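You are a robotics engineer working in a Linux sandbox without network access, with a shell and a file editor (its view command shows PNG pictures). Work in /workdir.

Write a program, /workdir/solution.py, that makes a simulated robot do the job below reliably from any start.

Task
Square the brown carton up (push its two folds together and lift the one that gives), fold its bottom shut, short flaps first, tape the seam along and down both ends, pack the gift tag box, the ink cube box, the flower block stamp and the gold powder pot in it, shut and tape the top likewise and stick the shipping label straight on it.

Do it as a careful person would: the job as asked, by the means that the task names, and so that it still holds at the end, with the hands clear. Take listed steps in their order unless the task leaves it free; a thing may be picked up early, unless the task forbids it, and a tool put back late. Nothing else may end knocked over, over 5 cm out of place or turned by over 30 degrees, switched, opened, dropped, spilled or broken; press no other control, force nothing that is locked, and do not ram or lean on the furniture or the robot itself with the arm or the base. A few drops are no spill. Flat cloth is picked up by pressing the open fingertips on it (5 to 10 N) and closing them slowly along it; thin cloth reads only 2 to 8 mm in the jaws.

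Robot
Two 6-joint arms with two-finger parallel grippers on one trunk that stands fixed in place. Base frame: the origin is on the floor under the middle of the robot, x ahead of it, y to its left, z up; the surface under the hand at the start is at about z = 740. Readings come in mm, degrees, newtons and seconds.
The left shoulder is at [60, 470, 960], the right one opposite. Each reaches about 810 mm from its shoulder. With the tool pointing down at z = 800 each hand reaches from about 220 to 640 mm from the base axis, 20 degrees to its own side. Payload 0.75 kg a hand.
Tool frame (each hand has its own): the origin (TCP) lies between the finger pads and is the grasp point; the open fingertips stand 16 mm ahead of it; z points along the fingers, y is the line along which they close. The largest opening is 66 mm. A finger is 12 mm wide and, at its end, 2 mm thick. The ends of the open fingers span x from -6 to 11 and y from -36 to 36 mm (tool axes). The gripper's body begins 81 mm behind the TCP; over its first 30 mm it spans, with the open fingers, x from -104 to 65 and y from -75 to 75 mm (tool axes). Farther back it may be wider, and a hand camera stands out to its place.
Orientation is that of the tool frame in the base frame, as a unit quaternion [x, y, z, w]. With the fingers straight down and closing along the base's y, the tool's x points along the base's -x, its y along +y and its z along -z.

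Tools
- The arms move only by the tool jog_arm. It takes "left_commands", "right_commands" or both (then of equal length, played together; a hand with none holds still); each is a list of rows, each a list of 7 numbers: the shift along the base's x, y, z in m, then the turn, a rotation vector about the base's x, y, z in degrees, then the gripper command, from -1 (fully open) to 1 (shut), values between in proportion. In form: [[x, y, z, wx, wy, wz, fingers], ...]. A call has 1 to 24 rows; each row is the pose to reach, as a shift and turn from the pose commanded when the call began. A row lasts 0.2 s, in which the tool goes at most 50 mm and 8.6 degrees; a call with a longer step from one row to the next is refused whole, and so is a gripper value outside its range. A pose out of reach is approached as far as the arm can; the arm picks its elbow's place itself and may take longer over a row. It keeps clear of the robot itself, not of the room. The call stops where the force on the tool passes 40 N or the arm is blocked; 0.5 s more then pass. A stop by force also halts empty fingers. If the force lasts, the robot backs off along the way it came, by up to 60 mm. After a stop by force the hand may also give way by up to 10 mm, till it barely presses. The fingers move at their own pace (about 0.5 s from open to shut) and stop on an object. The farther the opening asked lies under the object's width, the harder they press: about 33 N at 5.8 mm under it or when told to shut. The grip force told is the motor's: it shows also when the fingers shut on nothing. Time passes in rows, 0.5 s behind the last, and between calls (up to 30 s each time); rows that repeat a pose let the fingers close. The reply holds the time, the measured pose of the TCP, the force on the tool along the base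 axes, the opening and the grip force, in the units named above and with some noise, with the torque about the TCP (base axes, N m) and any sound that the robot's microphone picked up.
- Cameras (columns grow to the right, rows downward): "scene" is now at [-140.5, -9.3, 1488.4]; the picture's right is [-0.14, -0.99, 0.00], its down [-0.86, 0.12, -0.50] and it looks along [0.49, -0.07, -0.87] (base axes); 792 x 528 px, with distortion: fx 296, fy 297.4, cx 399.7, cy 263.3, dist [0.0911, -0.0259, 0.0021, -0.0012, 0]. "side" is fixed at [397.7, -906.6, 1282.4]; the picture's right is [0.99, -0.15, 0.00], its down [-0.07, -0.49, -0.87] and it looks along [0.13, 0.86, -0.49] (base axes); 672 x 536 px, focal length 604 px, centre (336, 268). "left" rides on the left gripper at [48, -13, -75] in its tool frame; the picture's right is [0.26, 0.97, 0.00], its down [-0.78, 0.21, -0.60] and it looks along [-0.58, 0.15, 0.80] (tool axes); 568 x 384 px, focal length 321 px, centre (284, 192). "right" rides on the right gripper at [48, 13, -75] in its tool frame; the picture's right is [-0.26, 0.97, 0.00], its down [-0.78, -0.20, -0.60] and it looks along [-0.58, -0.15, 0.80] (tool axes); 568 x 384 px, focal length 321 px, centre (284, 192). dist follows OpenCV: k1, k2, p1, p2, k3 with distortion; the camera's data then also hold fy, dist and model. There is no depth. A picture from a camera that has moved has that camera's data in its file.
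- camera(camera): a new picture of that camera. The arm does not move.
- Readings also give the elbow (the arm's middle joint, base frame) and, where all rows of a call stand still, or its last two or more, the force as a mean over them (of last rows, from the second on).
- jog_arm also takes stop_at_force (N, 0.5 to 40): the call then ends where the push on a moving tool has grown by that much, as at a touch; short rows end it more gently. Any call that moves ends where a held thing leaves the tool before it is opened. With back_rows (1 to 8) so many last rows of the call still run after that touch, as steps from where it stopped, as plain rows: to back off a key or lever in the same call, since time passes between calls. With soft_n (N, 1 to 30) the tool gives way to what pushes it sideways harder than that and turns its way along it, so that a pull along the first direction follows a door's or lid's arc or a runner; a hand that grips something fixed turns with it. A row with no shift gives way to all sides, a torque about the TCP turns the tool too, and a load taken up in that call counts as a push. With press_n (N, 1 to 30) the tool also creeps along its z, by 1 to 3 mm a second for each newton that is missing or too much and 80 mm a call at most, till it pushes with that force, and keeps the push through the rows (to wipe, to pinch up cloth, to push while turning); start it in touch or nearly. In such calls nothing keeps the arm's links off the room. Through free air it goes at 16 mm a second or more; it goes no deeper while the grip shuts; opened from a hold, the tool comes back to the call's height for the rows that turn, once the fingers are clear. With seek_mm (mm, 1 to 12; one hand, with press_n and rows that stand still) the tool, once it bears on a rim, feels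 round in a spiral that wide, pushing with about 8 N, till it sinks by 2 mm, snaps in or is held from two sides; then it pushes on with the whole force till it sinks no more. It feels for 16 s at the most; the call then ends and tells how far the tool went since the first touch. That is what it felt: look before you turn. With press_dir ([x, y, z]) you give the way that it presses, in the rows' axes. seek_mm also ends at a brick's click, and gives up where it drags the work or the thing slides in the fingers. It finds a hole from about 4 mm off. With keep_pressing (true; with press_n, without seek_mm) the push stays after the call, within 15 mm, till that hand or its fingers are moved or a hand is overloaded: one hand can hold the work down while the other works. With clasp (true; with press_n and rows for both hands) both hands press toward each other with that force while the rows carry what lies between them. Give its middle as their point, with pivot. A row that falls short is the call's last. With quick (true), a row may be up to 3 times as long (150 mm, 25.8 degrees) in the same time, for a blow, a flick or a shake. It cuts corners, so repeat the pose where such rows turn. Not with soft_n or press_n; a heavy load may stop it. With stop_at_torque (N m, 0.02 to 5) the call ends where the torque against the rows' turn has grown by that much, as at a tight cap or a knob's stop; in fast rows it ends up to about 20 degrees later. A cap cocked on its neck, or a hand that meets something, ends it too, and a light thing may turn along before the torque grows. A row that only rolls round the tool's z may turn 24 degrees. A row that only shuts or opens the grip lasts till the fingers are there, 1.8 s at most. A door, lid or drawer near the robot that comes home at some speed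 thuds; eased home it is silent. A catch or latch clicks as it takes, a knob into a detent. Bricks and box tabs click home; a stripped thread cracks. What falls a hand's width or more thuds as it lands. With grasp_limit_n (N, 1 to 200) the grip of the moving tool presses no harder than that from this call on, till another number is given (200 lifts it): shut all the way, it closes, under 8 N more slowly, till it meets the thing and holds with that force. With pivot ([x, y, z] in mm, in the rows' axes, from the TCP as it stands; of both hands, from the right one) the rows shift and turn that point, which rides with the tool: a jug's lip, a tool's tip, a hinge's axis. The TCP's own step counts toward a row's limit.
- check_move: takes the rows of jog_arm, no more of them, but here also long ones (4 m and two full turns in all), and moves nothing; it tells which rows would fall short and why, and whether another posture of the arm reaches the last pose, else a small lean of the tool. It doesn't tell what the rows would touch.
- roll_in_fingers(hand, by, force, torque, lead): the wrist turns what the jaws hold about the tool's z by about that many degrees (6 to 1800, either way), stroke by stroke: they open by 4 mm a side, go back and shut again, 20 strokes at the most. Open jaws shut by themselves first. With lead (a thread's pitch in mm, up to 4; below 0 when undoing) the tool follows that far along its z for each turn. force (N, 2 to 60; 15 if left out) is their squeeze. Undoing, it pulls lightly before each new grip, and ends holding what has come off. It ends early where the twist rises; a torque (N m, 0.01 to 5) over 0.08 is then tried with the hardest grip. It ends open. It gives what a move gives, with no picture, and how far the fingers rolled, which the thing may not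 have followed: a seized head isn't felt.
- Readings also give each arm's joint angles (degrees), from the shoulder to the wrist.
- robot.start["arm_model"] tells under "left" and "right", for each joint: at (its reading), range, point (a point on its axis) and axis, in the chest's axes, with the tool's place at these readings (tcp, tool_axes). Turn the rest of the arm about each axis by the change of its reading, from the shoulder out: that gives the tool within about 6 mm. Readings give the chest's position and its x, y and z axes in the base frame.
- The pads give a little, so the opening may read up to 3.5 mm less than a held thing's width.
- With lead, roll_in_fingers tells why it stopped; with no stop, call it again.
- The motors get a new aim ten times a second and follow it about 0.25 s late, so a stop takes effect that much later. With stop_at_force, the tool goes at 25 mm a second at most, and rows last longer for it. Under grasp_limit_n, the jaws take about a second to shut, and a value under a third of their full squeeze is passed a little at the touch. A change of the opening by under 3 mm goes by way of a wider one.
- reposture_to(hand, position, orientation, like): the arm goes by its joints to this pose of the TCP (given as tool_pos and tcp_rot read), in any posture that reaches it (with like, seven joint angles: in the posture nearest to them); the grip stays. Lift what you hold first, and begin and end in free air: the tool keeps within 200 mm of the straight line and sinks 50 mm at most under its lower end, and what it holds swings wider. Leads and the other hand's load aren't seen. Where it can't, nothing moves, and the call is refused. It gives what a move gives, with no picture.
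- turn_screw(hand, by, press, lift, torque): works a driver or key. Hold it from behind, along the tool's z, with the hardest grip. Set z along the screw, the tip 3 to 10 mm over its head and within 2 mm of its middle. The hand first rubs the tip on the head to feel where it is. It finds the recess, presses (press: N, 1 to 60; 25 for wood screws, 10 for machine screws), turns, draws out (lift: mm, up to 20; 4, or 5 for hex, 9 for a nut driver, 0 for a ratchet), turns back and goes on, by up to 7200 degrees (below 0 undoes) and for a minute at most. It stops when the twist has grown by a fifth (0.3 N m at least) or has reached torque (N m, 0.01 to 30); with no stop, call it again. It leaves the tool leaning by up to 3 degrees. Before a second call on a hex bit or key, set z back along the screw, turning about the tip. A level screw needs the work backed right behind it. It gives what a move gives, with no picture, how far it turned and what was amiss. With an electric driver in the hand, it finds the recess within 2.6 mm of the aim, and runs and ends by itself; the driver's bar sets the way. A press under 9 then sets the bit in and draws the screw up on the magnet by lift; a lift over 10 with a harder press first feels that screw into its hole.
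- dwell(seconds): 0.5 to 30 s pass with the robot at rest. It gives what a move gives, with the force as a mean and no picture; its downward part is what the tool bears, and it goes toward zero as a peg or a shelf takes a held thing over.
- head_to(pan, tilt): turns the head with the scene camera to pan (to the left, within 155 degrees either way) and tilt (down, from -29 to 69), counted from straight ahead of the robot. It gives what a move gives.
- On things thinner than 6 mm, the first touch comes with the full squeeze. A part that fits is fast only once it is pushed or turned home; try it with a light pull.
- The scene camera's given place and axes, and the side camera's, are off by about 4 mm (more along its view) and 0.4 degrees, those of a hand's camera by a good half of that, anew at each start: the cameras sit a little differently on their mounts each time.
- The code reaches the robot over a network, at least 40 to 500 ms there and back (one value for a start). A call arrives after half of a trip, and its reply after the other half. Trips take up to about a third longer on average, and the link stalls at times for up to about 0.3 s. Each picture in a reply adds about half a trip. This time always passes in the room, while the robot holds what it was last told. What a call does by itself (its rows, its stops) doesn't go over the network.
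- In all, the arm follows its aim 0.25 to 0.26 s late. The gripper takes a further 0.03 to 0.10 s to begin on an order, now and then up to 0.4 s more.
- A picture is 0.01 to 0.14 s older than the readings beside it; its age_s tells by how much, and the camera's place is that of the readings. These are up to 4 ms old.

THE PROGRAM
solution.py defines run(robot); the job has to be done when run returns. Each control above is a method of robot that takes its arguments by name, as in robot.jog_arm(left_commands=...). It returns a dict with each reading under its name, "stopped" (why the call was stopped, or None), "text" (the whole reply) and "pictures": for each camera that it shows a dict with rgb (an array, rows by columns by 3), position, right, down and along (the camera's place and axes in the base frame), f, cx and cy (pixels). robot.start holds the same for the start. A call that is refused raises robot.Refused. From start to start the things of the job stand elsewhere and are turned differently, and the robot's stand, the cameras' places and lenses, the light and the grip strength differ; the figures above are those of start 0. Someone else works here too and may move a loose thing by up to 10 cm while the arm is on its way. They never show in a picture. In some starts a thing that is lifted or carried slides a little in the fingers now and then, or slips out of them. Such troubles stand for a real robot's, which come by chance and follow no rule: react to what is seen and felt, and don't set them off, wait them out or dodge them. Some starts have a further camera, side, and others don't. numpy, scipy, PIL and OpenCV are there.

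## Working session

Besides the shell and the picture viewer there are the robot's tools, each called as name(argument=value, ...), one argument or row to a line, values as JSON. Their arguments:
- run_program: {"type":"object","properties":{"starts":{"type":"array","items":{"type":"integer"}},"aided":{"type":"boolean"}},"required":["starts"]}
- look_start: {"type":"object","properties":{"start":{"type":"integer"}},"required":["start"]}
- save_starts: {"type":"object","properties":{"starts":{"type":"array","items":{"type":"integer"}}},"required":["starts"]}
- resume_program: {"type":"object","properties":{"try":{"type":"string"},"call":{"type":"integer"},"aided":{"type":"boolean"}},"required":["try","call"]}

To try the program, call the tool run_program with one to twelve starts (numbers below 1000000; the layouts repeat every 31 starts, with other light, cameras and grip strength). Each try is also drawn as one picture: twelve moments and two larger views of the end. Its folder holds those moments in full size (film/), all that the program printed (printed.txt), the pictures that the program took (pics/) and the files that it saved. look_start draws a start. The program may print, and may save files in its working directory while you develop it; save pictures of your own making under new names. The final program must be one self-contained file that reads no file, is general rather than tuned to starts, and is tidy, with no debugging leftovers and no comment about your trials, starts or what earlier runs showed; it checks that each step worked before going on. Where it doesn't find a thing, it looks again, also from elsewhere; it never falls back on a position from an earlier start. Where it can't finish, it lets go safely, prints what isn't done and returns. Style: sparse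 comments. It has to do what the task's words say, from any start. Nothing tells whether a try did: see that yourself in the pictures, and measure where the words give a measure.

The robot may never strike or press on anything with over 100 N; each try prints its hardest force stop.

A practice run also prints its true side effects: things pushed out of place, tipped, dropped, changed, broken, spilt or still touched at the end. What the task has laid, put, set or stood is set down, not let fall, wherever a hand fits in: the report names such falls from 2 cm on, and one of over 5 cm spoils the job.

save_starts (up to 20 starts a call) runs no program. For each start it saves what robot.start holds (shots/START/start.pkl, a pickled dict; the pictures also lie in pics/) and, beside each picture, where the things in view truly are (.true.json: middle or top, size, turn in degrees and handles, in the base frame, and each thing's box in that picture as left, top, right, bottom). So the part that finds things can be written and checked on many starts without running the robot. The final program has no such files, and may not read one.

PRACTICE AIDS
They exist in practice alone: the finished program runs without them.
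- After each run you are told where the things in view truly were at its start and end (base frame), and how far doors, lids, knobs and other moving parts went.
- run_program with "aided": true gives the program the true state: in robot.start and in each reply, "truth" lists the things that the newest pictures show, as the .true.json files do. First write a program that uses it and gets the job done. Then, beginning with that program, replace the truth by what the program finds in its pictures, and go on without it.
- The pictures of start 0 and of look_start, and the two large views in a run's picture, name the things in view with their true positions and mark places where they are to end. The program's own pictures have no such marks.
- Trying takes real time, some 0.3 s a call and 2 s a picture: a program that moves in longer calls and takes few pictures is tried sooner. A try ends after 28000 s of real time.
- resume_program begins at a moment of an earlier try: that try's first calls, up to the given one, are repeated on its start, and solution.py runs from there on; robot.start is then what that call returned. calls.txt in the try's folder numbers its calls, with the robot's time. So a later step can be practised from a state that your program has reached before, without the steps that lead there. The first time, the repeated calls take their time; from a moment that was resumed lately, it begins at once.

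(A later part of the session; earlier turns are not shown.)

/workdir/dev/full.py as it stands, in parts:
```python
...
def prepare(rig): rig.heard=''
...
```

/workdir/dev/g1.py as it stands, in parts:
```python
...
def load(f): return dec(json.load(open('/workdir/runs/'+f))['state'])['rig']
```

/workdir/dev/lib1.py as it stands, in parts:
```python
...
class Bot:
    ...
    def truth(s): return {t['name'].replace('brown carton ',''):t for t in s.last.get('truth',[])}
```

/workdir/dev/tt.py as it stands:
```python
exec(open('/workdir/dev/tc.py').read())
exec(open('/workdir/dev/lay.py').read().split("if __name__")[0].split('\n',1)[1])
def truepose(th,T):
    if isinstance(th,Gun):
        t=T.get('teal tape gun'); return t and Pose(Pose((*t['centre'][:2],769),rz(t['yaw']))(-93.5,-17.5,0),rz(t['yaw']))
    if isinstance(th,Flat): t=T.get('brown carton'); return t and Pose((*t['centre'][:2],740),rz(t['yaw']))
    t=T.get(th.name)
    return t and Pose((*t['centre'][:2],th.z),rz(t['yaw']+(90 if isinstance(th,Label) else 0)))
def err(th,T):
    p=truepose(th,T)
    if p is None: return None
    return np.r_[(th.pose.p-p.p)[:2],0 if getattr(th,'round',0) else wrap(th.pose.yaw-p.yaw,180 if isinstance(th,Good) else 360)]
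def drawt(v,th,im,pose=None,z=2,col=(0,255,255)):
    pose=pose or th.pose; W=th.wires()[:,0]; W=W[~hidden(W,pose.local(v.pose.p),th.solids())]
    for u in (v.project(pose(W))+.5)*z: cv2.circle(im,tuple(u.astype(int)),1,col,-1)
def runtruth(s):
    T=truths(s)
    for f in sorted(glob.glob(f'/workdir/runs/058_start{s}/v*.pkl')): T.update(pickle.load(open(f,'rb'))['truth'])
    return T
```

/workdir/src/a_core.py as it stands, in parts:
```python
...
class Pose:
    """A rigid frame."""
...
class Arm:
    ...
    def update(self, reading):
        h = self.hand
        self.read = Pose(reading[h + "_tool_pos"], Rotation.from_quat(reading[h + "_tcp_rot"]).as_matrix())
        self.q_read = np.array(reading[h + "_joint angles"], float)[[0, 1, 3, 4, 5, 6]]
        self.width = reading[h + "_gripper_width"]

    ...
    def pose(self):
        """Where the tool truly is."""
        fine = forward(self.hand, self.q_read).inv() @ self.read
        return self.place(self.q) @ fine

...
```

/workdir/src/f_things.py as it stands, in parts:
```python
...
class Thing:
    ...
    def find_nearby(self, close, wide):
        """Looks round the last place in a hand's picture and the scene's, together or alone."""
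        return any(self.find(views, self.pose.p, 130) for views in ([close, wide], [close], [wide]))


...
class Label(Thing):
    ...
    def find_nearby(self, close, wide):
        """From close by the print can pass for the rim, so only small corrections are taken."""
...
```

```bash
cd /workdir && cp solution.py dev/final_084.py && rm -rf dev/src_084 && cp -r src dev/src_084 && python3 dev/lint.py; wc solution.py; python3 -c "import ast;ast.parse(open('solution.py').read())"; grep -n "def find_nearby" -A45 src/k_label.py; cat src/z_run.py
```

```text
once: ['__sub__', '__getitem__', '__matmul__', '__call__', '__add__']
undefined: set()
attrs never read: set()
  2730  16125 121644 solution.py
# ---------------------------------------------------------------- the job

STEPS = [("find the things", survey), ("square the carton", square_carton), ("stand it up", stand_up),
         ("fold the bottom", fold_flaps), ("tape the bottom", tape_seam), ("put the gun back", return_gun),
         ("turn the carton over", turn_over), ("spread the flaps", spread_flaps), ("pack the goods", pack_goods),
         ("fold the top", fold_flaps), ("tape the top", tape_seam), ("put the gun back", return_gun),
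         ("bring the carton to the label", bring_to_labelling), ("peel the label off", peel_label),
         ("stick it on", stick_label)]


def back_off(rig, hand):
    """Takes a hand out of touch. It lets go of the carton, but keeps a loose thing that it still holds."""
    arm = rig[hand]
    arm.halted()
    if arm.held is not None and arm.width < 10:
        thing, lost = arm.held, arm.pose @ arm.hold.inv()
        thing.pose, thing.lost = Pose((*lost.p[:2], thing.z), rz(lost.yaw)), True
        rig.things[thing.name] = arm.release()
    start = arm.target
    ways = [[start + EZ * 90], [start.ahead(-50) + EZ * 50]]
    if arm.cargo is None:
        ways.insert(0, [start.ahead(-50) + EZ * (0 if arm.pinching else 25), start.ahead(-50) + EZ * 40])
        grip = opening(50) if arm.pinching else min(arm.grip, opening(arm.width + 14))
        arm.release()
        rig.jaws(hand, grip)
    for way in ways:
        if follow(hand, arm.goal, [arm.base.inv() @ pose for pose in [start] + way])[1] > 0:
            return rig.go(hand, *way, speed=12)


def recover(rig):
    """After a mishap, takes the hands away and looks where things have got to."""
    for hand in HANDS:
        with contextlib.suppress(Stopped):
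            back_off(rig, hand)
    carton = rig.things.get("carton")
    if isinstance(carton, Carton) and carton.shut() and not carton.taped:
        carton.flaps[BACK, 1] = carton.flaps[FRONT, 1] = 45
    park(rig, *[hand for hand in HANDS if rig[hand].cargo is None])
    if isinstance(rig["right"].held, Gun):
        check_hold(rig)
    if isinstance(carton, Flat):
        carton.angle = max(carton.angle, 6)
        seek(rig, "left", carton, rig.mat.p, 0)
    elif carton is not None:
        find_carton(rig, carton)
    for thing in list(rig.things.values()):
        if isinstance(thing, Thing) and thing.lost:
            find_lost(rig, thing)


def find_carton(rig, box):
    """Where the carton is not near its last place, it is looked for all over the mat."""
    loose = 0 if box.taped else 45
    try:
        track(rig, loose, 35)
    except Failed:
        views, fits = [rig.look("scene")], []
        for place in spots(440, 20, box.pose.p[2], (-90, -45, -135, 0), 190, 130):
            shape = copy.copy(box)
            shape.pose = Pose(place.p, rz(place.yaw - box.pose.yaw) @ box.pose.R)
            fits.append(shape.fit(views, 75, 25, loose // 3))
        box.expected = [max(fits, key=merit)[0]]
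        track(rig, loose, 35)


def find_lost(rig, thing):
    hand = "right" if isinstance(thing, Gun) else "left"
    if isinstance(thing, Good):
        thing.z = TABLE + 4
        thing.pose.p[2] = thing.z
    seek(rig, hand, thing, thing.pose.p, 250)
    thing.lost = False
    if isinstance(thing, Good):
        thing.packed = floor_gap(thing.pose.p[None], rig.things["carton"].pose, BOX_HALF) < 0


def attempt(rig, name, step, tries=4):
    for count in range(tries):
        try:
            if count:
                recover(rig)
            return step(rig)
        except rig.troubles as trouble:
            if count == tries - 1:
                raise
            print(f"Trying again to {name}, because {trouble}")


def free_place(rig, hand):
    """Somewhere on the table to set down what a hand holds."""
    arm = rig[hand]
    return choose(spots(430, -SIDE[hand] * 200, arm.held.z, (0, 45, -45, 90, -90), 240, 60),
                  lambda place: [ease(rig, hand, [place @ arm.hold + EZ * z for z in (110, 0)], arm.load, 15, 5, ())],
                  f"to set the {arm.held.name} down")


def let_go(rig):
    """Puts what the hands hold back, or else anywhere free, and takes them clear."""
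    for anywhere, hand in itertools.product((False, True), HANDS):
        with contextlib.suppress(*rig.troubles):
            back_off(rig, hand)
            if anywhere and rig[hand].held is not None:
                put_down(rig, hand, free_place(rig, hand), opening(rig[hand].width + 16))
            elif isinstance(rig[hand].held, Gun):
                return_gun(rig)
            elif rig[hand].held is not None:
                put_down(rig, hand, rig[hand].held.pose, OPEN)
            park(rig, hand)
            rig.jaws(hand, OPEN)


def run(robot):
    rig = Rig(robot)
    for i, (name, step) in enumerate(STEPS):
        try:
            attempt(rig, name, step)
        except rig.troubles as trouble:
            let_go(rig)
            if step is not return_gun or rig["right"].held is not None:
                print(f"Not done, because {trouble}:", ", ".join(name for name, _ in STEPS[i:]))
                return
            print(f"Not done, because {trouble}: {name}")
            rig.things["tape gun"].lost = False
```

```bash
cd /workdir && grep -rn "find_nearby" src | head; cat src/k_label.py
```

```text
src/f_things.py:47:    def find_nearby(self, close, wide):
src/f_things.py:133:    def find_nearby(self, close, wide):
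src/f_things.py:266:        if not thing.find_nearby(rig.look(hand), rig.look("scene")):
# ---------------------------------------------------------------- the label

LABEL_PLACE = Pose((0, -24, TOP), rz(180))
LAYING = ((-18, 100, 20), (-18, 68, 20), (-20, 55, 20), (-30, 40, 22), (-38, 20, 26), (-42, 4, 30))


def peeling(yaw, pitch):
    """The right hand's poses in the label's frame: before its free end, on it, and drawing it off."""
    grip = tip_at((-42, 0, -1), aim(yaw, pitch, 90))
    shifts = (rz(yaw) @ EX * -32, NOTHING, (-8, 0, 12), (-25, 0, 35), (-40, 0, 70), (-45, 0, 115))
    return [grip + shift for shift in shifts]


def laying(yaw, s, z, tilt):
    """The right hand with the label's end at s and z in the frame of the label's place."""
    return tip_at((s, 0, z), ry(tilt) @ aim(yaw, 0, 90))


def dab(s, z):
    return tip_at((s, 0, z), aim(180, 55))


def label_pinch(rig):
    label = rig.things["shipping label"]
    options = ([(yaw, pitch) for pitch in (20, 27, 34) for yaw in (0, -15, 15, -30, 30)]
               + [(-45, 27), (-45, 34), (-60, 27), (-60, 34), (45, 27), (0, 45)])
    return choose(options, lambda pinch: [ease(rig, "right", [label.pose @ pose for pose in peeling(*pinch)], clear=8,
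                                               touching=(label.name,), width=22)], "to take the label")


def bring_to_labelling(rig):
    yaw, _ = label_pinch(rig)

    def rate(U):
        place = U @ LABEL_PLACE
        yield ease(rig, "right", [place @ laying(yaw, *p) for p in LAYING + ((-120, 50, 30),)], clear=4, width=12)
        yield ease(rig, "left", [place @ dab(100, 80), place @ dab(35, 0), place @ dab(-50, 0)])

    shift(rig, spots(430, 10, ON_END, (-80, -70, -90), 100), rate)


def peel_label(rig):
    label, arm = rig.things["shipping label"], rig["right"]
    way = close_in(rig, "right", label, lambda: peeling(*label_pinch(rig)), opening(22), 10)
    label.pinch = heading(label.pose.R.T @ way[1].R[:, 2])
    rig.go("right", way[0])
    rig.settle("right", within=1)
    rig.go("right", way[1], speed=8)
    rig.jaws("right", SHUT)
    rig.go("right", *way[2:], speed=10)
    hand = laying(label.pinch, -42, 0, 0)
    arm.cargo = np.array([(*hand.local((x, y, 0)), 14) for x in (-30, -5, 20, 45) for y in (-26, 0, 26)])
    travel(rig, "right", *[rig.things["carton"].pose @ LABEL_PLACE @ laying(label.pinch, *p) for p in LAYING])
    if label.refine([rig.look("scene")], label.pose, 10, 5)[1] > 0.35:
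        arm.release()
        raise Failed("the label stayed on its feeder")


def press_label(rig, place, *spots_along):
    for s in spots_along:
        rig.go("left", place @ dab(s, 16), speed=12)
        rig.go("left", place @ dab(s, 1), push=-EZ * 10, speed=8)
        rig.go("left", place @ dab(s, 16), speed=8)


def stick_label(rig):
    """The right hand lowers the label's far end on to the carton, and the left presses it on from there."""
    box, label, arm = rig.things["carton"], rig.things["shipping label"], rig["right"]
    place = box.pose @ LABEL_PLACE
    travel(rig, "left", place @ dab(100, 80), place @ dab(0, 0), grip=opening(40))
    place = track(rig).pose @ LABEL_PLACE
    if arm.cargo is not None:
        travel(rig, "right", *[place @ laying(label.pinch, *p) for p in LAYING])
        rig.settle("right", within=1)
        rig.go("right", *[place @ laying(label.pinch, *p) for p in LAYING[1:]], speed=6)
        arm.release()
    rig.go("left", place @ dab(35, 25))
    press_label(rig, place, 35)
    if arm.grip == SHUT:
        rig.go("left", place @ dab(5, 16), speed=12)
        rig.go("left", place @ dab(5, 1), push=-EZ * 10, speed=8)
        rig.go("right", place @ laying(label.pinch, -40, 8, 30), grip=opening(12), hold=3)
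        rig.go("right", place @ laying(label.pinch, -75, 8, 30), speed=4)
        rig.go("right", place @ laying(label.pinch, -120, 50, 30))
        rig.go("left", place @ dab(5, 16), speed=8)
    press_label(rig, place, -25, -47)
    rig.go("left", place @ dab(60, 110))
    park(rig, *HANDS)
    place = track(rig).pose @ LABEL_PLACE
    found, quality = label.refine([rig.look("scene")], place, 25, 15)
    require(quality > 0.4 and found.apart(place)[1] < 8, "the label does not lie straight on the carton")
```

```bash
cd /workdir && sed -n 1,300p src/f_things.py; cat dev/g1.py
```

```text
# ---------------------------------------------------------------- the other things

def inside(X, Y, x, y):
    return (np.abs(X) <= x) & (np.abs(Y) <= y)


def band(X, Y, x, y, low, high):
    """The strip from low to high mm outside a rectangle."""
    return inside(X, Y, x + high, y + high) & ~inside(X, Y, x + low, y + low)


def ring(X, Y, low, high):
    return (np.hypot(X, Y) >= low) & (np.hypot(X, Y) <= high)


class Thing:
    """A loose thing. Its frame is level at height z; its pattern lies top above that."""

    name, z, top, yaws, swing, near_colour = "", TABLE, 0.0, range(0, 180, 10), 12, None
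    pose, lost = None, False

    def blocks(self):
        return [(self.pose @ pose, half) for pose, half in self.solids()]

    def refine(self, views, pose, reach, swing, plane=WORLD.R):
        """The fitted pose, and the share of the outline that the pictures bear out."""
        wires = self.wires()
        edges = [Edges(v, pose.p, np.abs(wires).max() + 25 + reach, self.near_colour) for v in views]
        pose, _, quality, count = match(edges, pose, [Part([wires], blocks=self.solids())], reach, swing, plane)
        return pose, quality * min(1, count / (0.4 * len(wires)))

    def guesses(self, view, near, reach):
        score, pose = search(view, self.z + self.top, self.pattern, self.yaws, near, reach)
        return [(pose - EZ * self.top, 8, self.swing)] if score > 0.05 else []

    def find(self, views, near, reach):
        """Looks for the thing within reach of a place and takes its pose, if it is there."""
        guesses = [guess for view in views for guess in self.guesses(view, near, reach)]
        if self.pose is not None:
            guesses.insert(0, (self.pose, 12, min(self.swing, 10)))
        fits = [self.refine(views, *guess) for guess in guesses]
        pose, quality = max(fits, key=lambda fit: fit[1], default=(None, 0))
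        if quality > 0.45:
            self.pose = pose
        return quality > 0.45

    def find_nearby(self, close, wide):
        """Looks round the last place in a hand's picture and the scene's, together or alone."""
        return any(self.find(views, self.pose.p, 130) for views in ([close, wide], [close], [wide]))


class Good(Thing):
    """Something to pack; it stands on the order board."""

    z, packed, deeper = TABLE + 8, False, 0

    def __init__(self, name, size, colour):
        self.name, self.size, self.colour, self.top = name, vec(*size), colour, size[2]
        self.round = size[0] == size[1]
        if self.round or colour == "dark":
            self.yaws, self.swing = [0], 0 if self.round else 90

    def solids(self):
        x, y, z = self.size / 2
        return [block(WORLD, (-x, -y, 0), (x, y, 2 * z))]

    def pattern(self, X, Y):
        x, y, _ = self.size / 2
        if self.round:
            return [("white", ring(X, Y, 0, x - 4)), ("not white or teal or purple", ring(X, Y, x + 4, x + 14))] * 2
        if self.colour == "dark":
            return [("not light", ring(X, Y, 4, 12))] * 2 + [("brown or white", inside(X, Y, x, y))] + [
                ("light", ring(X - 19 * cos(a), Y - 19 * sin(a), 0, 3.5)) for a in range(0, 360, 45)]
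        return [("white", inside(X, Y, x - 9, y - 8)), (self.colour, band(X, Y, x, y, -5, 1)),
                ("not white", band(X, Y, x, y, 2, 11)), ("white or " + self.colour, inside(X, Y, x, y))]

    def wires(self):
        x, y, z = self.size / 2
        if self.round:
            return circle(0, 0, 2 * z, x)
        return np.concatenate([rectangle(x, y, 2 * z, 5), rectangle(x, y, 0, 14)]
                              + [wire((a, b, 0), (a, b, 2 * z)) for a in (-x, x) for b in (-y, y)])


class Gun(Thing):
    """The tape gun, lying on its side: x runs from the handle's middle towards the roller."""

    name, z, top, yaws, home, lower = "tape gun", TABLE + 29, 24.0, range(0, 360, 10), None, 0
    ROLL, ROLLER = vec(130.5, 25, 0), vec(231, -32, 0)
    BALLS = np.array([(x, 0, 0, 19) for x in range(-50, 70, 22)]
                     + [(128 + 27 * cos(a), 25 + 27 * sin(a), 0, 30) for a in range(0, 360, 45)]
                     + [(185, 0, 0, 26), (205, -24, -12, 15), (205, -24, 12, 15)]
                     + [(230, -37, z, 12) for z in (-14, 0, 14)], float)

    def solids(self):
        roll = [block(Pose(self.ROLL, rz(a)), (-53, -22, -29), (53, 22, 24)) for a in range(0, 180, 45)]
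        return roll + [block(WORLD, (-60, -11, -29), (72, 11, 15)), block(WORLD, (170, -50, -29), (245, 10, 24))]

    def pattern(self, X, Y):
        x, y, _ = self.ROLL
        return [("teal", ring(X - x, Y - y, 0, 28)), ("brown", ring(X - x, Y - y, 41, 52)),
                ("teal", inside(X - 5, Y, 58, 10))]

    def wires(self):
        x, y, _ = self.ROLL
        return np.concatenate([circle(x, y, 25, 55), circle(x, y, 25, 38), rectangle(65, 11, 15, 7) + EX * 5.5])

    def wires_in_hand(self):
        (x, y, _), (a, b, _) = self.ROLL, self.ROLLER
        tape = [wire((x + 50, y + 23, z), (a - 12, b - 6, z), (a, b - 13, z), step=6) for z in (25, -25)]
        return np.concatenate([circle(x, y, z, radius) for z, radius in ((25, 55), (25, 38), (-25, 55))] + tape
                              + [wire((a + 6.5, b - 11, -25), (a + 6.5, b - 11, 25), step=6)]
                              + [wire((-60, s, z), (50, s, z)) for s in (-9, 9) for z in (14, -14)])


class Label(Thing):
    """The shipping label on its feeder: x runs from its free end into the feeder."""

    name, z, near_colour, yaws = "shipping label", TABLE + 75, "white", range(-70, 71, 10)
    HALF, pinch = (57, 38), 0.0

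    def solids(self):
        return [block(WORLD, (-33, -60, -75), (85, 60, 0))]

    def pattern(self, X, Y):
        rim = band(X, Y, *self.HALF, 5, 17)
        return [("white", inside(X, Y, *self.HALF)), ("white", band(X, Y, *self.HALF, -7, 0)), ("not white", rim),
                ("not brown", rim & (X > -30)), ("dark", rim & (X > -30))]

    def wires(self):
        return rectangle(*self.HALF, 0, 5)

    def find_nearby(self, close, wide):
        """From close by the print can pass for the rim, so only small corrections are taken."""
        for views in ([close, wide], [wide]):
            pose, quality = self.refine(views, self.pose, 12, 10)
            far, angle = pose.apart(self.pose)
            if quality > 0.45 and far < 9 and angle < 6:
                self.pose = pose
                return True
        return False


class Flat(Thing):
    """The carton before it is squared, in the frame of its front wall, which lies underneath."""

    name, hidden_at = "carton", None
    MIDDLE, HALF = Pose((75, 0, 0), np.eye(3)), (180, 121)

    def __init__(self, mat):
        self.mat, self.angle = mat, 2.0

    def solids(self):
        return [block(WORLD, (-105, -121, 0), (105 + 150 * cos(self.angle), 121, 4 + 150 * sin(self.angle)))]

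    @staticmethod
    def outline(angle):
        """The upper two walls with their flaps, when the short walls have risen by angle."""
        fold = vec(-105, 0, 5) + vec(cos(angle), 0, sin(angle)) * 150
        slope = vec(cos(angle), 0, sin(angle))
        run = [(-slope * 150, 0), (-slope * 150, 117), (-slope * 3, 117), (-slope * 3, 44), (EX * 3, 44), (EX * 3, 121),
               (EX * 210, 121), (EX * 210, 0)]
        return np.concatenate([wire(*[fold + p + EY * s * y for p, y in run], step=9.1) for s in (1, -1)])

    def find(self, views, *_):
        """It is what covers the mat; the slots between the upper flaps tell its ends apart."""
        starts = [] if self.pose is None else [self.pose]
        xs = np.arange(-400, 401, 4.0)
        X, Y = np.meshgrid(xs, xs, indexing="ij")
        points = grid(self.mat + EZ * 5, xs, xs)
        cover = np.nan_to_num(views[0].sample(views[0].brown - 2 * views[0].green, points)) * inside(X, Y, *(MAT - 4))
        best = (0.35, [])
        for yaw in range(0, 180, 3):
            kernel = inside(X * cos(yaw) + Y * sin(yaw), Y * cos(yaw) - X * sin(yaw), *self.HALF)[45:-45, 45:-45]
            score = cv2.filter2D(cover, -1, kernel / kernel.sum(), borderType=cv2.BORDER_CONSTANT)
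            i, j = np.unravel_index(score.argmax(), score.shape)
            if score[i, j] > best[0]:
                best = (score[i, j], [Pose(points[i, j] - EZ * 5, self.mat.R @ rz(yaw + k)) @ self.MIDDLE.inv()
                                      for k in (0, 180)])
        angles = np.arange(1.0, 60, 1.5) if self.angle > 5 else np.array([self.angle])
        lower = np.concatenate([wire((-105, s * 121, 2), (102, s * 121, 2)) for s in (1, -1)])
        parts = [Part([self.outline(a) for a in angles])]
        if self.angle > 5:
            parts.append(Part([lower], blocks=self.solids()))
        fits = []
        for start in starts + best[1]:
            edges = [Edges(view, start(self.MIDDLE.p), 270, "brown") for view in views]
            pose, shapes, quality, count = match(edges, start, parts, *((30, 8) if self.angle > 5 else (10, 4)))
            fits.append(((quality - 0.3) * count, quality, pose, angles[shapes[0]]))
        _, quality, pose, angle = max(fits, key=lambda fit: fit[0], default=(0, 0, None, 0))
        if quality > 0.42:
            self.pose, self.angle = pose, angle
        return quality > 0.42


def the_goods():
    return [Good("ink cube box", (104, 38, 26), "purple"), Good("gift tag box", (84, 52, 30), "teal"),
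            Good("flower block stamp", (62, 42, 27), "dark"), Good("gold powder pot", (48, 48, 41), "white")]


# ---------------------------------------------------------------- finding things

def furniture(rig, view):
    """Blocks for the robot's own stand, the instruction sheet and the trays."""
    room = own_stand()
    beyond = grid(rig.mat, np.arange(190, 450, 4.0), np.arange(-500, 500, 4.0))
    for pixels in blobs(view.sample(view.colour("white"), beyond) > 0.5, 1200)[:1]:
        P = rig.mat.local(beyond[tuple(pixels.T)])
        foot = P[P[:, 0] < P[:, 0].min() + 70]
        x, (low, high) = foot[:, 0].min() - 5, np.percentile(foot[:, 1], (0, 100))
        room += [block(rig.mat, (x + back, low, 0), (x + 220, high, z)) for back, z in ((0, 60), (30, 140), (70, 300))]
    around = grid(rig.mat + EZ * 45, np.arange(-200, 500, 4.0), np.arange(-720, 720, 4.0))
    cloth = cv2.morphologyEx((view.sample(view.colour("teal or purple"), around) > 0.5).astype(np.uint8),
                             cv2.MORPH_OPEN, disc(9))
    for pixels in blobs(cloth, 700):
        P = rig.mat.local(around[tuple(pixels.T)])
        room.append(block(rig.mat, (*P.min(0)[:2] - 25, 0), (*P.max(0)[:2] + 20, 70)))
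    return room


def outlooks(rig, hand, spot):
    """Pictures of a place: by the scene camera, by a hand's camera from above, and with the head turned."""
    yield [rig.look("scene")]
    for pitch, yaw in ((85, 0), (65, 30), (65, -30)):
        pose = survey_pose(hand, spot, SIDE[hand] * heading(spot - SHOULDER[hand]) + yaw, pitch, 0, 360)
        if rig[hand].cargo is None and ease(rig, hand, [pose], without=(), touching=()) > 0.5:
            travel(rig, hand, pose, grip=OPEN)
            yield [rig.look(hand)]
    park(rig, hand)
    rig.call("head_to", pan=float(heading(spot - vec(-140, 0, 0))), tilt=50)
    view = rig.look("scene")
    rig.call("head_to", pan=2, tilt=50)
    yield [view]


def seek(rig, hand, thing, near, reach):
    found = any(thing.find(views, near, reach) for views in outlooks(rig, hand, near))
    require(found, f"the {thing.name} was not found")


def survey(rig):
    """Calibrates on the mat and finds everything on the table."""
    calibrate(rig)
    view = rig.look("scene")
    rig.things = {"table": [block(rig.mat, (-MAT[0] - 35, -1200, -140), (900, 1200, 0))], "room": furniture(rig, view)}
    goods = the_goods()
    for thing in [Flat(rig.mat), Gun(), Label()] + goods:
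        hand = "left" if thing in goods or thing.name == "carton" else "right"
        near = rig.mat.p if thing.name == "carton" else rig.mat(20, -SIDE[hand] * 370, 0)
        if not thing.find([view], near, 360):
            seek(rig, hand, thing, near, 360)
        rig.things[thing.name] = thing
    rig.things["board"] = [block(Pose(good.pose.p, goods[0].pose.R), (-72, -42, -8), (72, 42, 0)) for good in goods]


def close_in(rig, hand, thing, plan, grip, margin=20.0):
    """Brings a hand before a thing and looks whether that is still there.

    One that the hand hides twice running, and that lay still in between, is taken to be there.
    plan gives the hand's poses in the thing's frame, the waiting pose first. Returns them in the room's."""
    hidden_at = None
    for _ in range(5):
        before, poses = thing.pose, plan()
        travel(rig, hand, *[before @ pose for pose in poses], grip=grip, margin=margin)
        rig.settle(hand, within=1.5)
        if not thing.find_nearby(rig.look(hand), rig.look("scene")):
            if hidden_at is None or hidden_at.apart(before)[0] > 12:
                hidden_at = before
                park(rig, hand)
                seek(rig, hand, thing, before.p, 200)
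        elif isinstance(thing, Good) and abs(wrap(thing.pose.yaw - before.yaw)) > 90:
            thing.pose = thing.pose @ Pose(NOTHING, rz(180))
        far, angle = before.apart(thing.pose)
        if far < 12 and angle < 10 and rig[hand].target.apart(before @ poses[0])[0] < 5:
            return [thing.pose @ pose for pose in poses]
    raise Failed(f"the {thing.name} did not stay where it was")


def put_down(rig, hand, place, grip):
    """Sets what a hand holds down at a place."""
    arm = rig[hand]
    rest = place @ arm.hold
    travel(rig, hand, rest + EZ * (110 if arm.load else 80), rest)
    rig.go(hand, rest + EZ * 15)
    rig.settle(hand)
    rig.go(hand, rest - EZ * 2, speed=4)
    require(arm.width > 10, f"the {arm.held.name} slipped out")
    require(arm.pose.apart(rest)[0] < 25, f"something is in the {arm.held.name}'s way")
    thing = arm.release()
    thing.pose, rig.things[thing.name] = place, thing
    rig.go(hand, rest)
    rig.jaws(hand, grip)
    rig.go(hand, rest + EZ * 70)


def merit(fit):
    _, quality, count = fit
    return (quality - 0.3) * count


import sys,json,glob
exec(open('/workdir/dev/tt.py').read().split('def ')[0]) if False else None
src=''.join(open(f).read() for f in sorted(glob.glob('/workdir/src/*.py')))
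exec(compile(src,'lib','exec'))
d=open('/workdir/dev/devtools.py').read()
class DEV: robot=None
exec(d[d.index('def tup'):d.index('def ckpt')])
np.set_printoptions(precision=1,suppress=True,linewidth=170)
def load(f): return dec(json.load(open('/workdir/runs/'+f))['state'])['rig']
```

```bash
cd /workdir/dev && ls ../runs/083_start227/*.json | tail -5; cat > t_fn.py <<'E'
exec(open('g1.py').read())
import pickle
cks=sorted(glob.glob('/workdir/runs/083_start227/ck_t*.json'),key=lambda f:int(f.split('ck_t')[1][:-5]))
rig=load(cks[-1].split('runs/')[1])
vs=[pickle.load(open('/workdir/runs/083_start227/'+n,'rb')) for n in ('v490_right.pkl','v491_scene.pkl')]
for v in vs: v.prepare(v.tint)
l=rig.things['shipping label']; print(l.pose.p,l.pose.yaw)
print(l.find_nearby(*vs), l.pose.p,l.pose.yaw)
E
timeout 100 python3 t_fn.py
```

```text
../runs/083_start227/ck_t598.json
../runs/083_start227/ck_t602.json
../runs/083_start227/ck_t615.json
../runs/083_start227/ck_t68.json
../runs/083_start227/ck_t94.json
Traceback (most recent call last):
  File "/workdir/dev/t_fn.py", line 6, in <module>
    for v in vs: v.prepare(v.tint)
                 ^^^^^^^^^
AttributeError: 'dict' object has no attribute 'prepare'
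```

```bash
cd /workdir/dev && grep -n "pkl\|pickle" devtools.py tt.py *.py | head -20; sed -n 1,60p ../src/b_view.py
```

```text
devtools.py:2:import pickle, json, time, base64, traceback
devtools.py:37:    pickle.dump(d, open(f'v{DEV.calls:03d}_{name}.pkl', 'wb')); cv2.imwrite(f'v{DEV.calls:03d}_{name}.jpg', v.rgb[:, :, ::-1], [1, 92])
tt.py:18:    for f in sorted(glob.glob(f'/workdir/runs/058_start{s}/v*.pkl')): T.update(pickle.load(open(f,'rb'))['truth'])
d10.py:3:    d=pickle.load(open(f,'rb')); v=object.__new__(View); v.__dict__.update(d); v.pose=Pose(*d['pose']); v.prepare(d['tint']); return v
d10.py:6:    D=f'/workdir/runs/069_start{s}/'; rig=dec(json.load(open(D+'ck_13.json'))['state'])['rig']; fs=sorted(glob.glob(D+'v*_scene.pkl'))
d12.py:1:import pickle,glob,re,numpy as np
d12.py:8:            f=[x for x in glob.glob(d+'/v*_scene.pkl') if int(m[1])-3<=int(x.split('/')[-1][1:4])<=int(m[1])]
d12.py:9:            if f: a=pickle.load(open(sorted(f)[-1],'rb'))['arms']; out.append(f"{m[2][5:9]}:{a['right'][2]}")
d12.py:12:    f=[x for x in sorted(glob.glob('/workdir/runs/070_start35/v*_scene.pkl')) if int(x.split('/')[-1][1:4])<=n][-1]; a=pickle.load(open(f,'rb'))['arms']; print(n,a['left'][0],a['left'][2],a['left'][3])
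d16.py:7:    D=f'/workdir/runs/{run}'; views=[loadv(f'{D}/v{c-2+i:03d}_{n}.pkl') for i,n in enumerate(('scene','left','right'))]
d16.py:8:    mat=Pose(*pickle.load(open(f'{D}/v{c-2:03d}_scene.pkl','rb'))['mat'])
d17.py:5:        f=sorted(glob.glob(f'{D}/v*_{n}.pkl'))[8]; v=loadv(f); P=v.smooth[300:380,100:470].reshape(-1,3); P=P[P.max(1)<95]
d18.py:6:        v=loadv(f'{D}/v{c:03d}_scene.pkl'); T=v.truth
d19.py:31:        ims.append(wall(loadv(f'{D}/v{c:03d}_scene.pkl'),boxat(D,c))); labs.append(D[-3:]+f' {c}')
d19.py:32:    v=loadv('/workdir/runs/074_start48/v270_scene.pkl'); ims.append(wall(v,Pose((411.5,-115,861),rz(-33)))); labs.append('074')
d20.py:13:    v=loadv(f'{D}/v{c:03d}_scene.pkl'); U=boxat(D,c); g=gains(v,U+EZ*TOP,np.arange(-95,96,10.))
d21.py:4:v=loadv('runs/076_start208/v209_scene.pkl'); v.name='scene'
d9.py:3:    d=pickle.load(open(f,'rb')); v=object.__new__(View); v.__dict__.update(d); v.pose=Pose(*d['pose']); v.prepare(d['tint']); return v
d9.py:5:vs=[lv(D+'v346_left.pkl'),lv(D+'v347_scene.pkl')]
devtools.py:2:import pickle, json, time, base64, traceback
# ---------------------------------------------------------------- pictures

MAT_COLOUR = vec(88, 133, 112)


def ramp(x, low, high):
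    return np.clip((x - low) / (high - low), 0, 1)


class View:
    """A picture with its camera."""

    def __init__(self, picture, tint=None):
        self.rgb = np.asarray(picture["rgb"])
        u, _, v = np.linalg.svd(np.column_stack([picture["right"], picture["down"], picture["along"]]))
        self.pose = Pose(picture["position"], u @ v)
        self.focal = vec(picture["f"], picture.get("fy", picture["f"]))
        self.centre = vec(picture["cx"], picture["cy"]) - 0.5
        self.lens = np.array(picture.get("dist", np.zeros(5)), float)
        self.prepare(tint)

    def prepare(self, tint):
        """Evens out the camera's brightness and colour cast; without a tint, by the mat's green."""
        self.smooth = cv2.GaussianBlur(self.rgb.astype(np.float32), (0, 0), 0.7)
        r, g, b = cv2.split(self.smooth)
        mat = (g > 1.2 * r + 3) & (g < 1.9 * r) & (g > b) & (g > 35)
        if tint is None and mat.sum() > 1500:
            tint = MAT_COLOUR / np.median(self.smooth[mat], axis=0)
        self.tint = tint
        if tint is not None:
            self.smooth *= tint.astype(np.float32)
        r, g, b = cv2.split(self.smooth)
        self.green = ramp((g - r) / (g + r + 12), 0.04, 0.14) * (1 - self.colour("teal"))
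        self.brown = ramp((r - b) / (r + b + 12), 0.03, 0.12)

    def colour(self, name):
        """How much each pixel has a colour, from 0 to 1."""
        if name.startswith("not "):
            return 1 - self.colour(name[4:])
        if " or " in name:
            return np.maximum(*map(self.colour, name.split(" or ", 1)))
        r, g, b = cv2.split(self.smooth + 6)
        most, least = np.maximum(np.maximum(r, g), b), np.minimum(np.minimum(r, g), b)
        return {"brown": lambda: self.brown,
                "white": lambda: ramp(least, 105, 140) * ramp(least / most, 0.72, 0.84),
                "dark": lambda: 1 - ramp(most, 85, 135), "light": lambda: ramp(most, 115, 160),
                "teal": lambda: ramp(g / r, 1.12, 1.3) * np.maximum(ramp(b / g, 0.87, 0.93), ramp(g / r, 1.7, 2)),
                "purple": lambda: ramp(np.minimum(r, b) / g, 1.02, 1.12)}[name]()

    def project(self, P):
        q = self.pose.local(P)
        depth = np.maximum(q[..., 2], 1e-3)
        x, y = np.clip(q[..., 0] / depth, -1.8, 1.8), np.clip(q[..., 1] / depth, -1.8, 1.8)
        k1, k2, p1, p2, k3 = self.lens
        r = x * x + y * y
        gain = 1 + r * (k1 + r * (k2 + r * k3))
        bent = [x * gain + 2 * p1 * x * y + p2 * (r + 2 * x * x), y * gain + p1 * (r + 2 * y * y) + 2 * p2 * x * y]
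        return np.stack(bent, -1) * self.focal + self.centre

    def local_rays(self, uv):
```

```bash
cd /workdir/dev && cat > t_fn.py <<'E'
exec(open('g1.py').read())
import pickle
def lv(f):
    d=pickle.load(open(f,'rb')); v=object.__new__(View); v.__dict__.update(d); v.pose=Pose(*d['pose']); v.prepare(d['tint']); return v
rig=load('083_start227/ck_t598.json')
vs=[lv('/workdir/runs/083_start227/'+n) for n in ('v490_right.pkl','v491_scene.pkl')]
l=rig.things['shipping label']; print(l.pose.p,l.pose.yaw)
print(l.find_nearby(*vs), l.pose.p,l.pose.yaw)
print([t for t in (vs[1].truth.items() if isinstance(vs[1].truth,dict) else vs[1].truth) if 'label' in str(t)][:2])
E
timeout 100 python3 t_fn.py
```

```text
[ 387.3 -399.6  815. ] 4.236262612918068
False [ 387.3 -399.6  815. ] 4.236262612918068
[('shipping label', {'name': 'shipping label', 'centre': [363.0, -406.0, 815.0], 'size': [76.0, 114.0, 0.0], 'yaw': -99.0, 'tilt': 0, 'foot_top_z': [814.0, 816.0]}), ('label feeder', {'name': 'label feeder', 'centre': [388.0, -410.0, 777.0], 'size': [120.0, 118.0, 75.0], 'yaw': -99.0, 'tilt': 0, 'foot_top_z': [740.0, 815.0]})]
```

```bash
cd /workdir/dev && sed -i "s/ck_t598/ck_t68/" t_fn.py && timeout 100 python3 t_fn.py; cd .. && cmp solution.py dev/final_084.py && head -30 solution.py
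```

```text
[ 368.8 -405.6  815. ] -8.604287979125678
False [ 368.8 -405.6  815. ] -8.604287979125678
[('shipping label', {'name': 'shipping label', 'centre': [363.0, -406.0, 815.0], 'size': [76.0, 114.0, 0.0], 'yaw': -99.0, 'tilt': 0, 'foot_top_z': [814.0, 816.0]}), ('label feeder', {'name': 'label feeder', 'centre': [388.0, -410.0, 777.0], 'size': [120.0, 118.0, 75.0], 'yaw': -99.0, 'tilt': 0, 'foot_top_z': [740.0, 815.0]})]
import contextlib
import copy
import itertools
import re

import cv2
import numpy as np
from scipy.spatial.distance import cdist
from scipy.spatial.transform import Rotation

TABLE = 740.0
HANDS = ("left", "right")
SIDE = {"left": -1, "right": 1}
OPEN, SHUT = -1.0, 1.0
EX, EY, EZ = np.eye(3)


class Failed(Exception):
    """A step could not be done."""


class Stopped(Failed):
    """The robot ended a move by itself."""


def require(ok, complaint):
    if not ok:
        raise Failed(complaint)
```

run_program(
  starts=[236,237,238,239,240,241,242,243,244,245,246,247],
  aided=false,
)

```text
start 236: the program ran to its end; ended at 1161 s after 508 calls; force stops 0; side effects: none; picture: runs/084_start236/film.png
truly, at the start (base frame, mm): gift tag box middle [390.0, 509.0, 763.0], turned -105.0 degrees; brown carton inside top [459.0, 229.0, 818.0], turned -100.0 degrees; ink cube box middle [322.0, 527.0, 761.0], turned -105.0 degrees; flower block stamp middle [461.0, 490.0, 761.0], turned -105.0 degrees; gold powder pot middle [531.0, 472.0, 768.0], turned -105.0 degrees; shipping label middle [459.0, -313.0, 815.0], turned -62.0 degrees; brown carton right bottom flap middle [387.0, 59.0, 744.0], turned to -0.0 degrees (shut 90.0, open 0.0); brown carton back bottom flap middle [388.0, 89.0, 751.0], turned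 to 0.0 degrees (shut 90.0, open 0.0); brown carton back wall middle [471.0, 74.0, 751.0], turned to 178.0 degrees (shut 90.0, open 0.0); teal tape gun middle [440.0, -131.0, 769.0], turned -2.0 degrees; brown carton right top flap middle [544.0, 30.0, 744.0], turned to -0.0 degrees (shut 90.0, open 0.0); brown carton front bottom flap middle [415.0, 237.0, 742.0], turned to 0.0 degrees (shut 90.0, open 0.0); brown carton back top flap middle [553.0, 59.0, 751.0], turned to 0.0 degrees (shut 90.0, open 0.0); order board middle [427.0, 499.0, 744.0], turned -105.0 degrees; brown carton left bottom flap middle [424.0, 266.0, 748.0], turned to 0.0 degrees (shut 90.0, open 0.0); brown carton left wall middle [503.0, 251.0, 748.0], turned to 2.0 degrees (shut 90.0, open 0.0)
truly, at the end (base frame, mm): brown carton middle [485.0, 84.0, 787.0], turned -79.0 degrees; gift tag box middle [415.0, 129.0, 762.0], turned 101.0 degrees; brown carton inside top [409.0, 69.0, 748.0], turned -79.0 degrees; ink cube box middle [398.0, 18.0, 760.0], turned 102.0 degrees; flower block stamp middle [459.0, 38.0, 761.0], turned -169.0 degrees; gold powder pot middle [361.0, 105.0, 768.0], turned 80.0 degrees; shipping label middle [377.0, 61.0, 835.0], turned 13.0 degrees; order board middle [427.0, 499.0, 744.0], turned -105.0 degrees; label feeder middle [482.0, -300.0, 777.0], turned -62.0 degrees; brown carton left wall middle [389.0, 173.0, 787.0], turned to 89.6 degrees (shut 90.0, open 0.0)
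truly, parts that move: brown carton right bottom flap turns from 90 (shut) to 0 (open) degrees: -0 at the start, -0.3 to 119 on the way, 89.7 at the end; brown carton back bottom flap turns from 90 (shut) to 0 (open) degrees: 0 at the start, -4.6 to 90.3 on the way, 90 at the end; brown carton back wall turns from 90 (shut) to 0 (open) degrees: 178 at the start, 45 to 178 on the way, 90.4 at the end; brown carton right top flap turns from 90 (shut) to 0 (open) degrees: -0 at the start, -104.3 to 122.1 on the way, 89.9 at the end; brown carton front bottom flap turns from 90 (shut) to 0 (open) degrees: 0 at the start, -1.9 to 90.3 on the way, 90 at the end; brown carton back top flap turns from 90 (shut) to 0 (open) degrees: 0 at the start, -99.2 to 90.3 on the way, 90.2 at the end; brown carton left bottom flap turns from 90 (shut) to 0 (open) degrees: 0 at the start, -0.5 to 120.2 on the way, 89.7 at the end; brown carton left wall turns from 90 (shut) to 0 (open) degrees: 2 at the start, 2 to 91.9 on the way, 89.6 at the end

start 237: the program ran to its end; ended at 1253 s after 536 calls; force stops 0; side effects: none; picture: runs/084_start237/film.png
truly, at the start (base frame, mm): gift tag box middle [422.0, 416.0, 763.0], turned -87.0 degrees; brown carton inside top [460.0, 203.0, 818.0], turned -115.0 degrees; ink cube box middle [352.0, 412.0, 761.0], turned -87.0 degrees; flower block stamp middle [496.0, 420.0, 761.0], turned -87.0 degrees; gold powder pot middle [568.0, 424.0, 768.0], turned -87.0 degrees; shipping label middle [460.0, -382.0, 815.0], turned -66.0 degrees; brown carton right bottom flap middle [348.0, 56.0, 744.0], turned to -0.0 degrees (shut 90.0, open 0.0); brown carton back bottom flap middle [357.0, 85.0, 751.0], turned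 to 0.0 degrees (shut 90.0, open 0.0); brown carton right wall middle [421.0, 22.0, 744.0], turned to 2.0 degrees (shut 90.0, open 0.0); brown carton back wall middle [433.0, 50.0, 751.0], turned to 178.0 degrees (shut 90.0, open 0.0); brown carton right top flap middle [494.0, -11.0, 744.0], turned to -0.0 degrees (shut 90.0, open 0.0); brown carton back top flap middle [510.0, 15.0, 751.0], turned to 0.0 degrees (shut 90.0, open 0.0); order board middle [460.0, 418.0, 744.0], turned -87.0 degrees; brown carton left bottom flap middle [435.0, 247.0, 748.0], turned to 0.0 degrees (shut 90.0, open 0.0); brown carton front bottom flap middle [419.0, 221.0, 742.0], turned to 0.0 degrees (shut 90.0, open 0.0); brown carton left wall middle [508.0, 214.0, 748.0], turned to 2.0 degrees (shut 90.0, open 0.0)
truly, at the end (base frame, mm): brown carton middle [505.0, 27.0, 787.0], turned -78.0 degrees; gift tag box middle [436.0, 68.0, 762.0], turned -77.0 degrees; brown carton inside top [430.0, 11.0, 748.0], turned -78.0 degrees; ink cube box middle [421.0, -42.0, 760.0], turned -78.0 degrees; flower block stamp middle [481.0, -23.0, 761.0], turned -169.0 degrees; gold powder pot middle [376.0, 44.0, 768.0], turned 118.0 degrees; shipping label middle [396.0, 9.0, 835.0], turned 14.0 degrees; label feeder middle [484.0, -371.0, 777.0], turned -66.0 degrees; order board middle [460.0, 418.0, 744.0], turned -87.0 degrees
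truly, parts that move: brown carton right bottom flap turns from 90 (shut) to 0 (open) degrees: -0 at the start, -0.1 to 121.4 on the way, 89.7 at the end; brown carton back bottom flap turns from 90 (shut) to 0 (open) degrees: 0 at the start, -4.6 to 90.3 on the way, 90 at the end; brown carton right wall turns from 90 (shut) to 0 (open) degrees: 2 at the start, 2 to 135 on the way, 89.6 at the end; brown carton back wall turns from 90 (shut) to 0 (open) degrees: 178 at the start, 45 to 178 on the way, 90.4 at the end; brown carton right top flap turns from 90 (shut) to 0 (open) degrees: -0 at the start, -104.2 to 119.9 on the way, 89.9 at the end; brown carton back top flap turns from 90 (shut) to 0 (open) degrees: 0 at the start, -98.4 to 90.3 on the way, 90.2 at the end; brown carton left bottom flap turns from 90 (shut) to 0 (open) degrees: 0 at the start, -0.4 to 119.4 on the way, 89.7 at the end; brown carton front bottom flap turns from 90 (shut) to 0 (open) degrees: 0 at the start, -0.1 to 90.3 on the way, 90 at the end

start 238: the program ran to its end; ended at 1137 s after 514 calls; force stops 0; side effects: none; picture: runs/084_start238/film.png
truly, at the start (base frame, mm): brown carton middle [400.0, 215.0, 742.0], turned -108.0 degrees; gift tag box middle [506.0, 442.0, 763.0], turned 98.0 degrees; brown carton inside top [362.0, 228.0, 818.0], turned -108.0 degrees; ink cube box middle [575.0, 451.0, 761.0], turned 98.0 degrees; flower block stamp middle [433.0, 431.0, 761.0], turned 98.0 degrees; gold powder pot middle [361.0, 422.0, 768.0], turned 98.0 degrees; shipping label middle [462.0, -297.0, 815.0], turned -75.0 degrees; brown carton right wall middle [343.0, 44.0, 744.0], turned to 2.0 degrees (shut 90.0, open 0.0); brown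 carton right bottom flap middle [267.0, 70.0, 744.0], turned to -0.0 degrees (shut 90.0, open 0.0); brown carton back wall middle [352.0, 73.0, 751.0], turned to 178.0 degrees (shut 90.0, open 0.0); brown carton back bottom flap middle [273.0, 100.0, 751.0], turned to 0.0 degrees (shut 90.0, open 0.0); brown carton right top flap middle [418.0, 19.0, 744.0], turned to -0.0 degrees (shut 90.0, open 0.0); brown carton back top flap middle [432.0, 47.0, 751.0], turned to 0.0 degrees (shut 90.0, open 0.0); teal tape gun middle [471.0, -130.0, 769.0], turned -3.0 degrees; brown carton front bottom flap middle [320.0, 242.0, 742.0], turned to 0.0 degrees (shut 90.0, open 0.0); order board middle [468.0, 436.0, 744.0], turned 98.0 degrees
truly, at the end (base frame, mm): gift tag box middle [435.0, 108.0, 762.0], turned 100.0 degrees; brown carton inside top [428.0, 48.0, 748.0], turned -79.0 degrees; ink cube box middle [417.0, -5.0, 760.0], turned 101.0 degrees; flower block stamp middle [475.0, 18.0, 761.0], turned 11.0 degrees; gold powder pot middle [373.0, 86.0, 768.0], turned -70.0 degrees; shipping label middle [397.0, 46.0, 835.0], turned 13.0 degrees; order board middle [468.0, 436.0, 744.0], turned 98.0 degrees; label feeder middle [488.0, -291.0, 777.0], turned -75.0 degrees
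truly, parts that move: brown carton right wall turns from 90 (shut) to 0 (open) degrees: 2 at the start, 2 to 135 on the way, 90.1 at the end; brown carton right bottom flap turns from 90 (shut) to 0 (open) degrees: -0 at the start, -0.6 to 120.5 on the way, 89.7 at the end; brown carton back wall turns from 90 (shut) to 0 (open) degrees: 178 at the start, 45 to 178 on the way, 89.9 at the end; brown carton back bottom flap turns from 90 (shut) to 0 (open) degrees: 0 at the start, -4.3 to 90.3 on the way, 90 at the end; brown carton right top flap turns from 90 (shut) to 0 (open) degrees: -0 at the start, -103.8 to 120.5 on the way, 89.9 at the end; brown carton back top flap turns from 90 (shut) to 0 (open) degrees: 0 at the start, -97.2 to 90.3 on the way, 90.2 at the end; brown carton front bottom flap turns from 90 (shut) to 0 (open) degrees: 0 at the start, -0.9 to 90.3 on the way, 89.9 at the end; brown carton left bottom flap turns from 90 (shut) to 0 (open) degrees: 0 at the start, 0 to 117.9 on the way, 89.7 at the end

start 239: the program ran to its end; ended at 1124 s after 515 calls; force stops 0; side effects: none; picture: runs/084_start239/film.png
truly, at the start (base frame, mm): brown carton middle [440.0, 125.0, 742.0], turned -90.0 degrees; gift tag box middle [387.0, 454.0, 763.0], turned 160.0 degrees; brown carton inside top [400.0, 125.0, 818.0], turned -90.0 degrees; ink cube box middle [411.0, 519.0, 761.0], turned 160.0 degrees; flower block stamp middle [362.0, 384.0, 761.0], turned 160.0 degrees; gold powder pot middle [337.0, 317.0, 768.0], turned 160.0 degrees; shipping label middle [464.0, -395.0, 815.0], turned -90.0 degrees; brown carton back bottom flap middle [356.0, -25.0, 751.0], turned to 0.0 degrees (shut 90.0, open 0.0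); brown carton right bottom flap middle [360.0, -55.0, 744.0], turned to -0.0 degrees (shut 90.0, open 0.0); brown carton back wall middle [440.0, -25.0, 751.0], turned to 178.0 degrees (shut 90.0, open 0.0); brown carton front bottom flap middle [356.0, 125.0, 742.0], turned to 0.0 degrees (shut 90.0, open 0.0); brown carton left bottom flap middle [360.0, 155.0, 748.0], turned to 0.0 degrees (shut 90.0, open 0.0); brown carton back top flap middle [524.0, -25.0, 751.0], turned to 0.0 degrees (shut 90.0, open 0.0); brown carton right top flap middle [520.0, -55.0, 744.0], turned to -0.0 degrees (shut 90.0, open 0.0); brown carton left wall middle [440.0, 155.0, 748.0], turned to 2.0 degrees (shut 90.0, open 0.0); order board middle [374.0, 418.0, 744.0], turned 160.0 degrees
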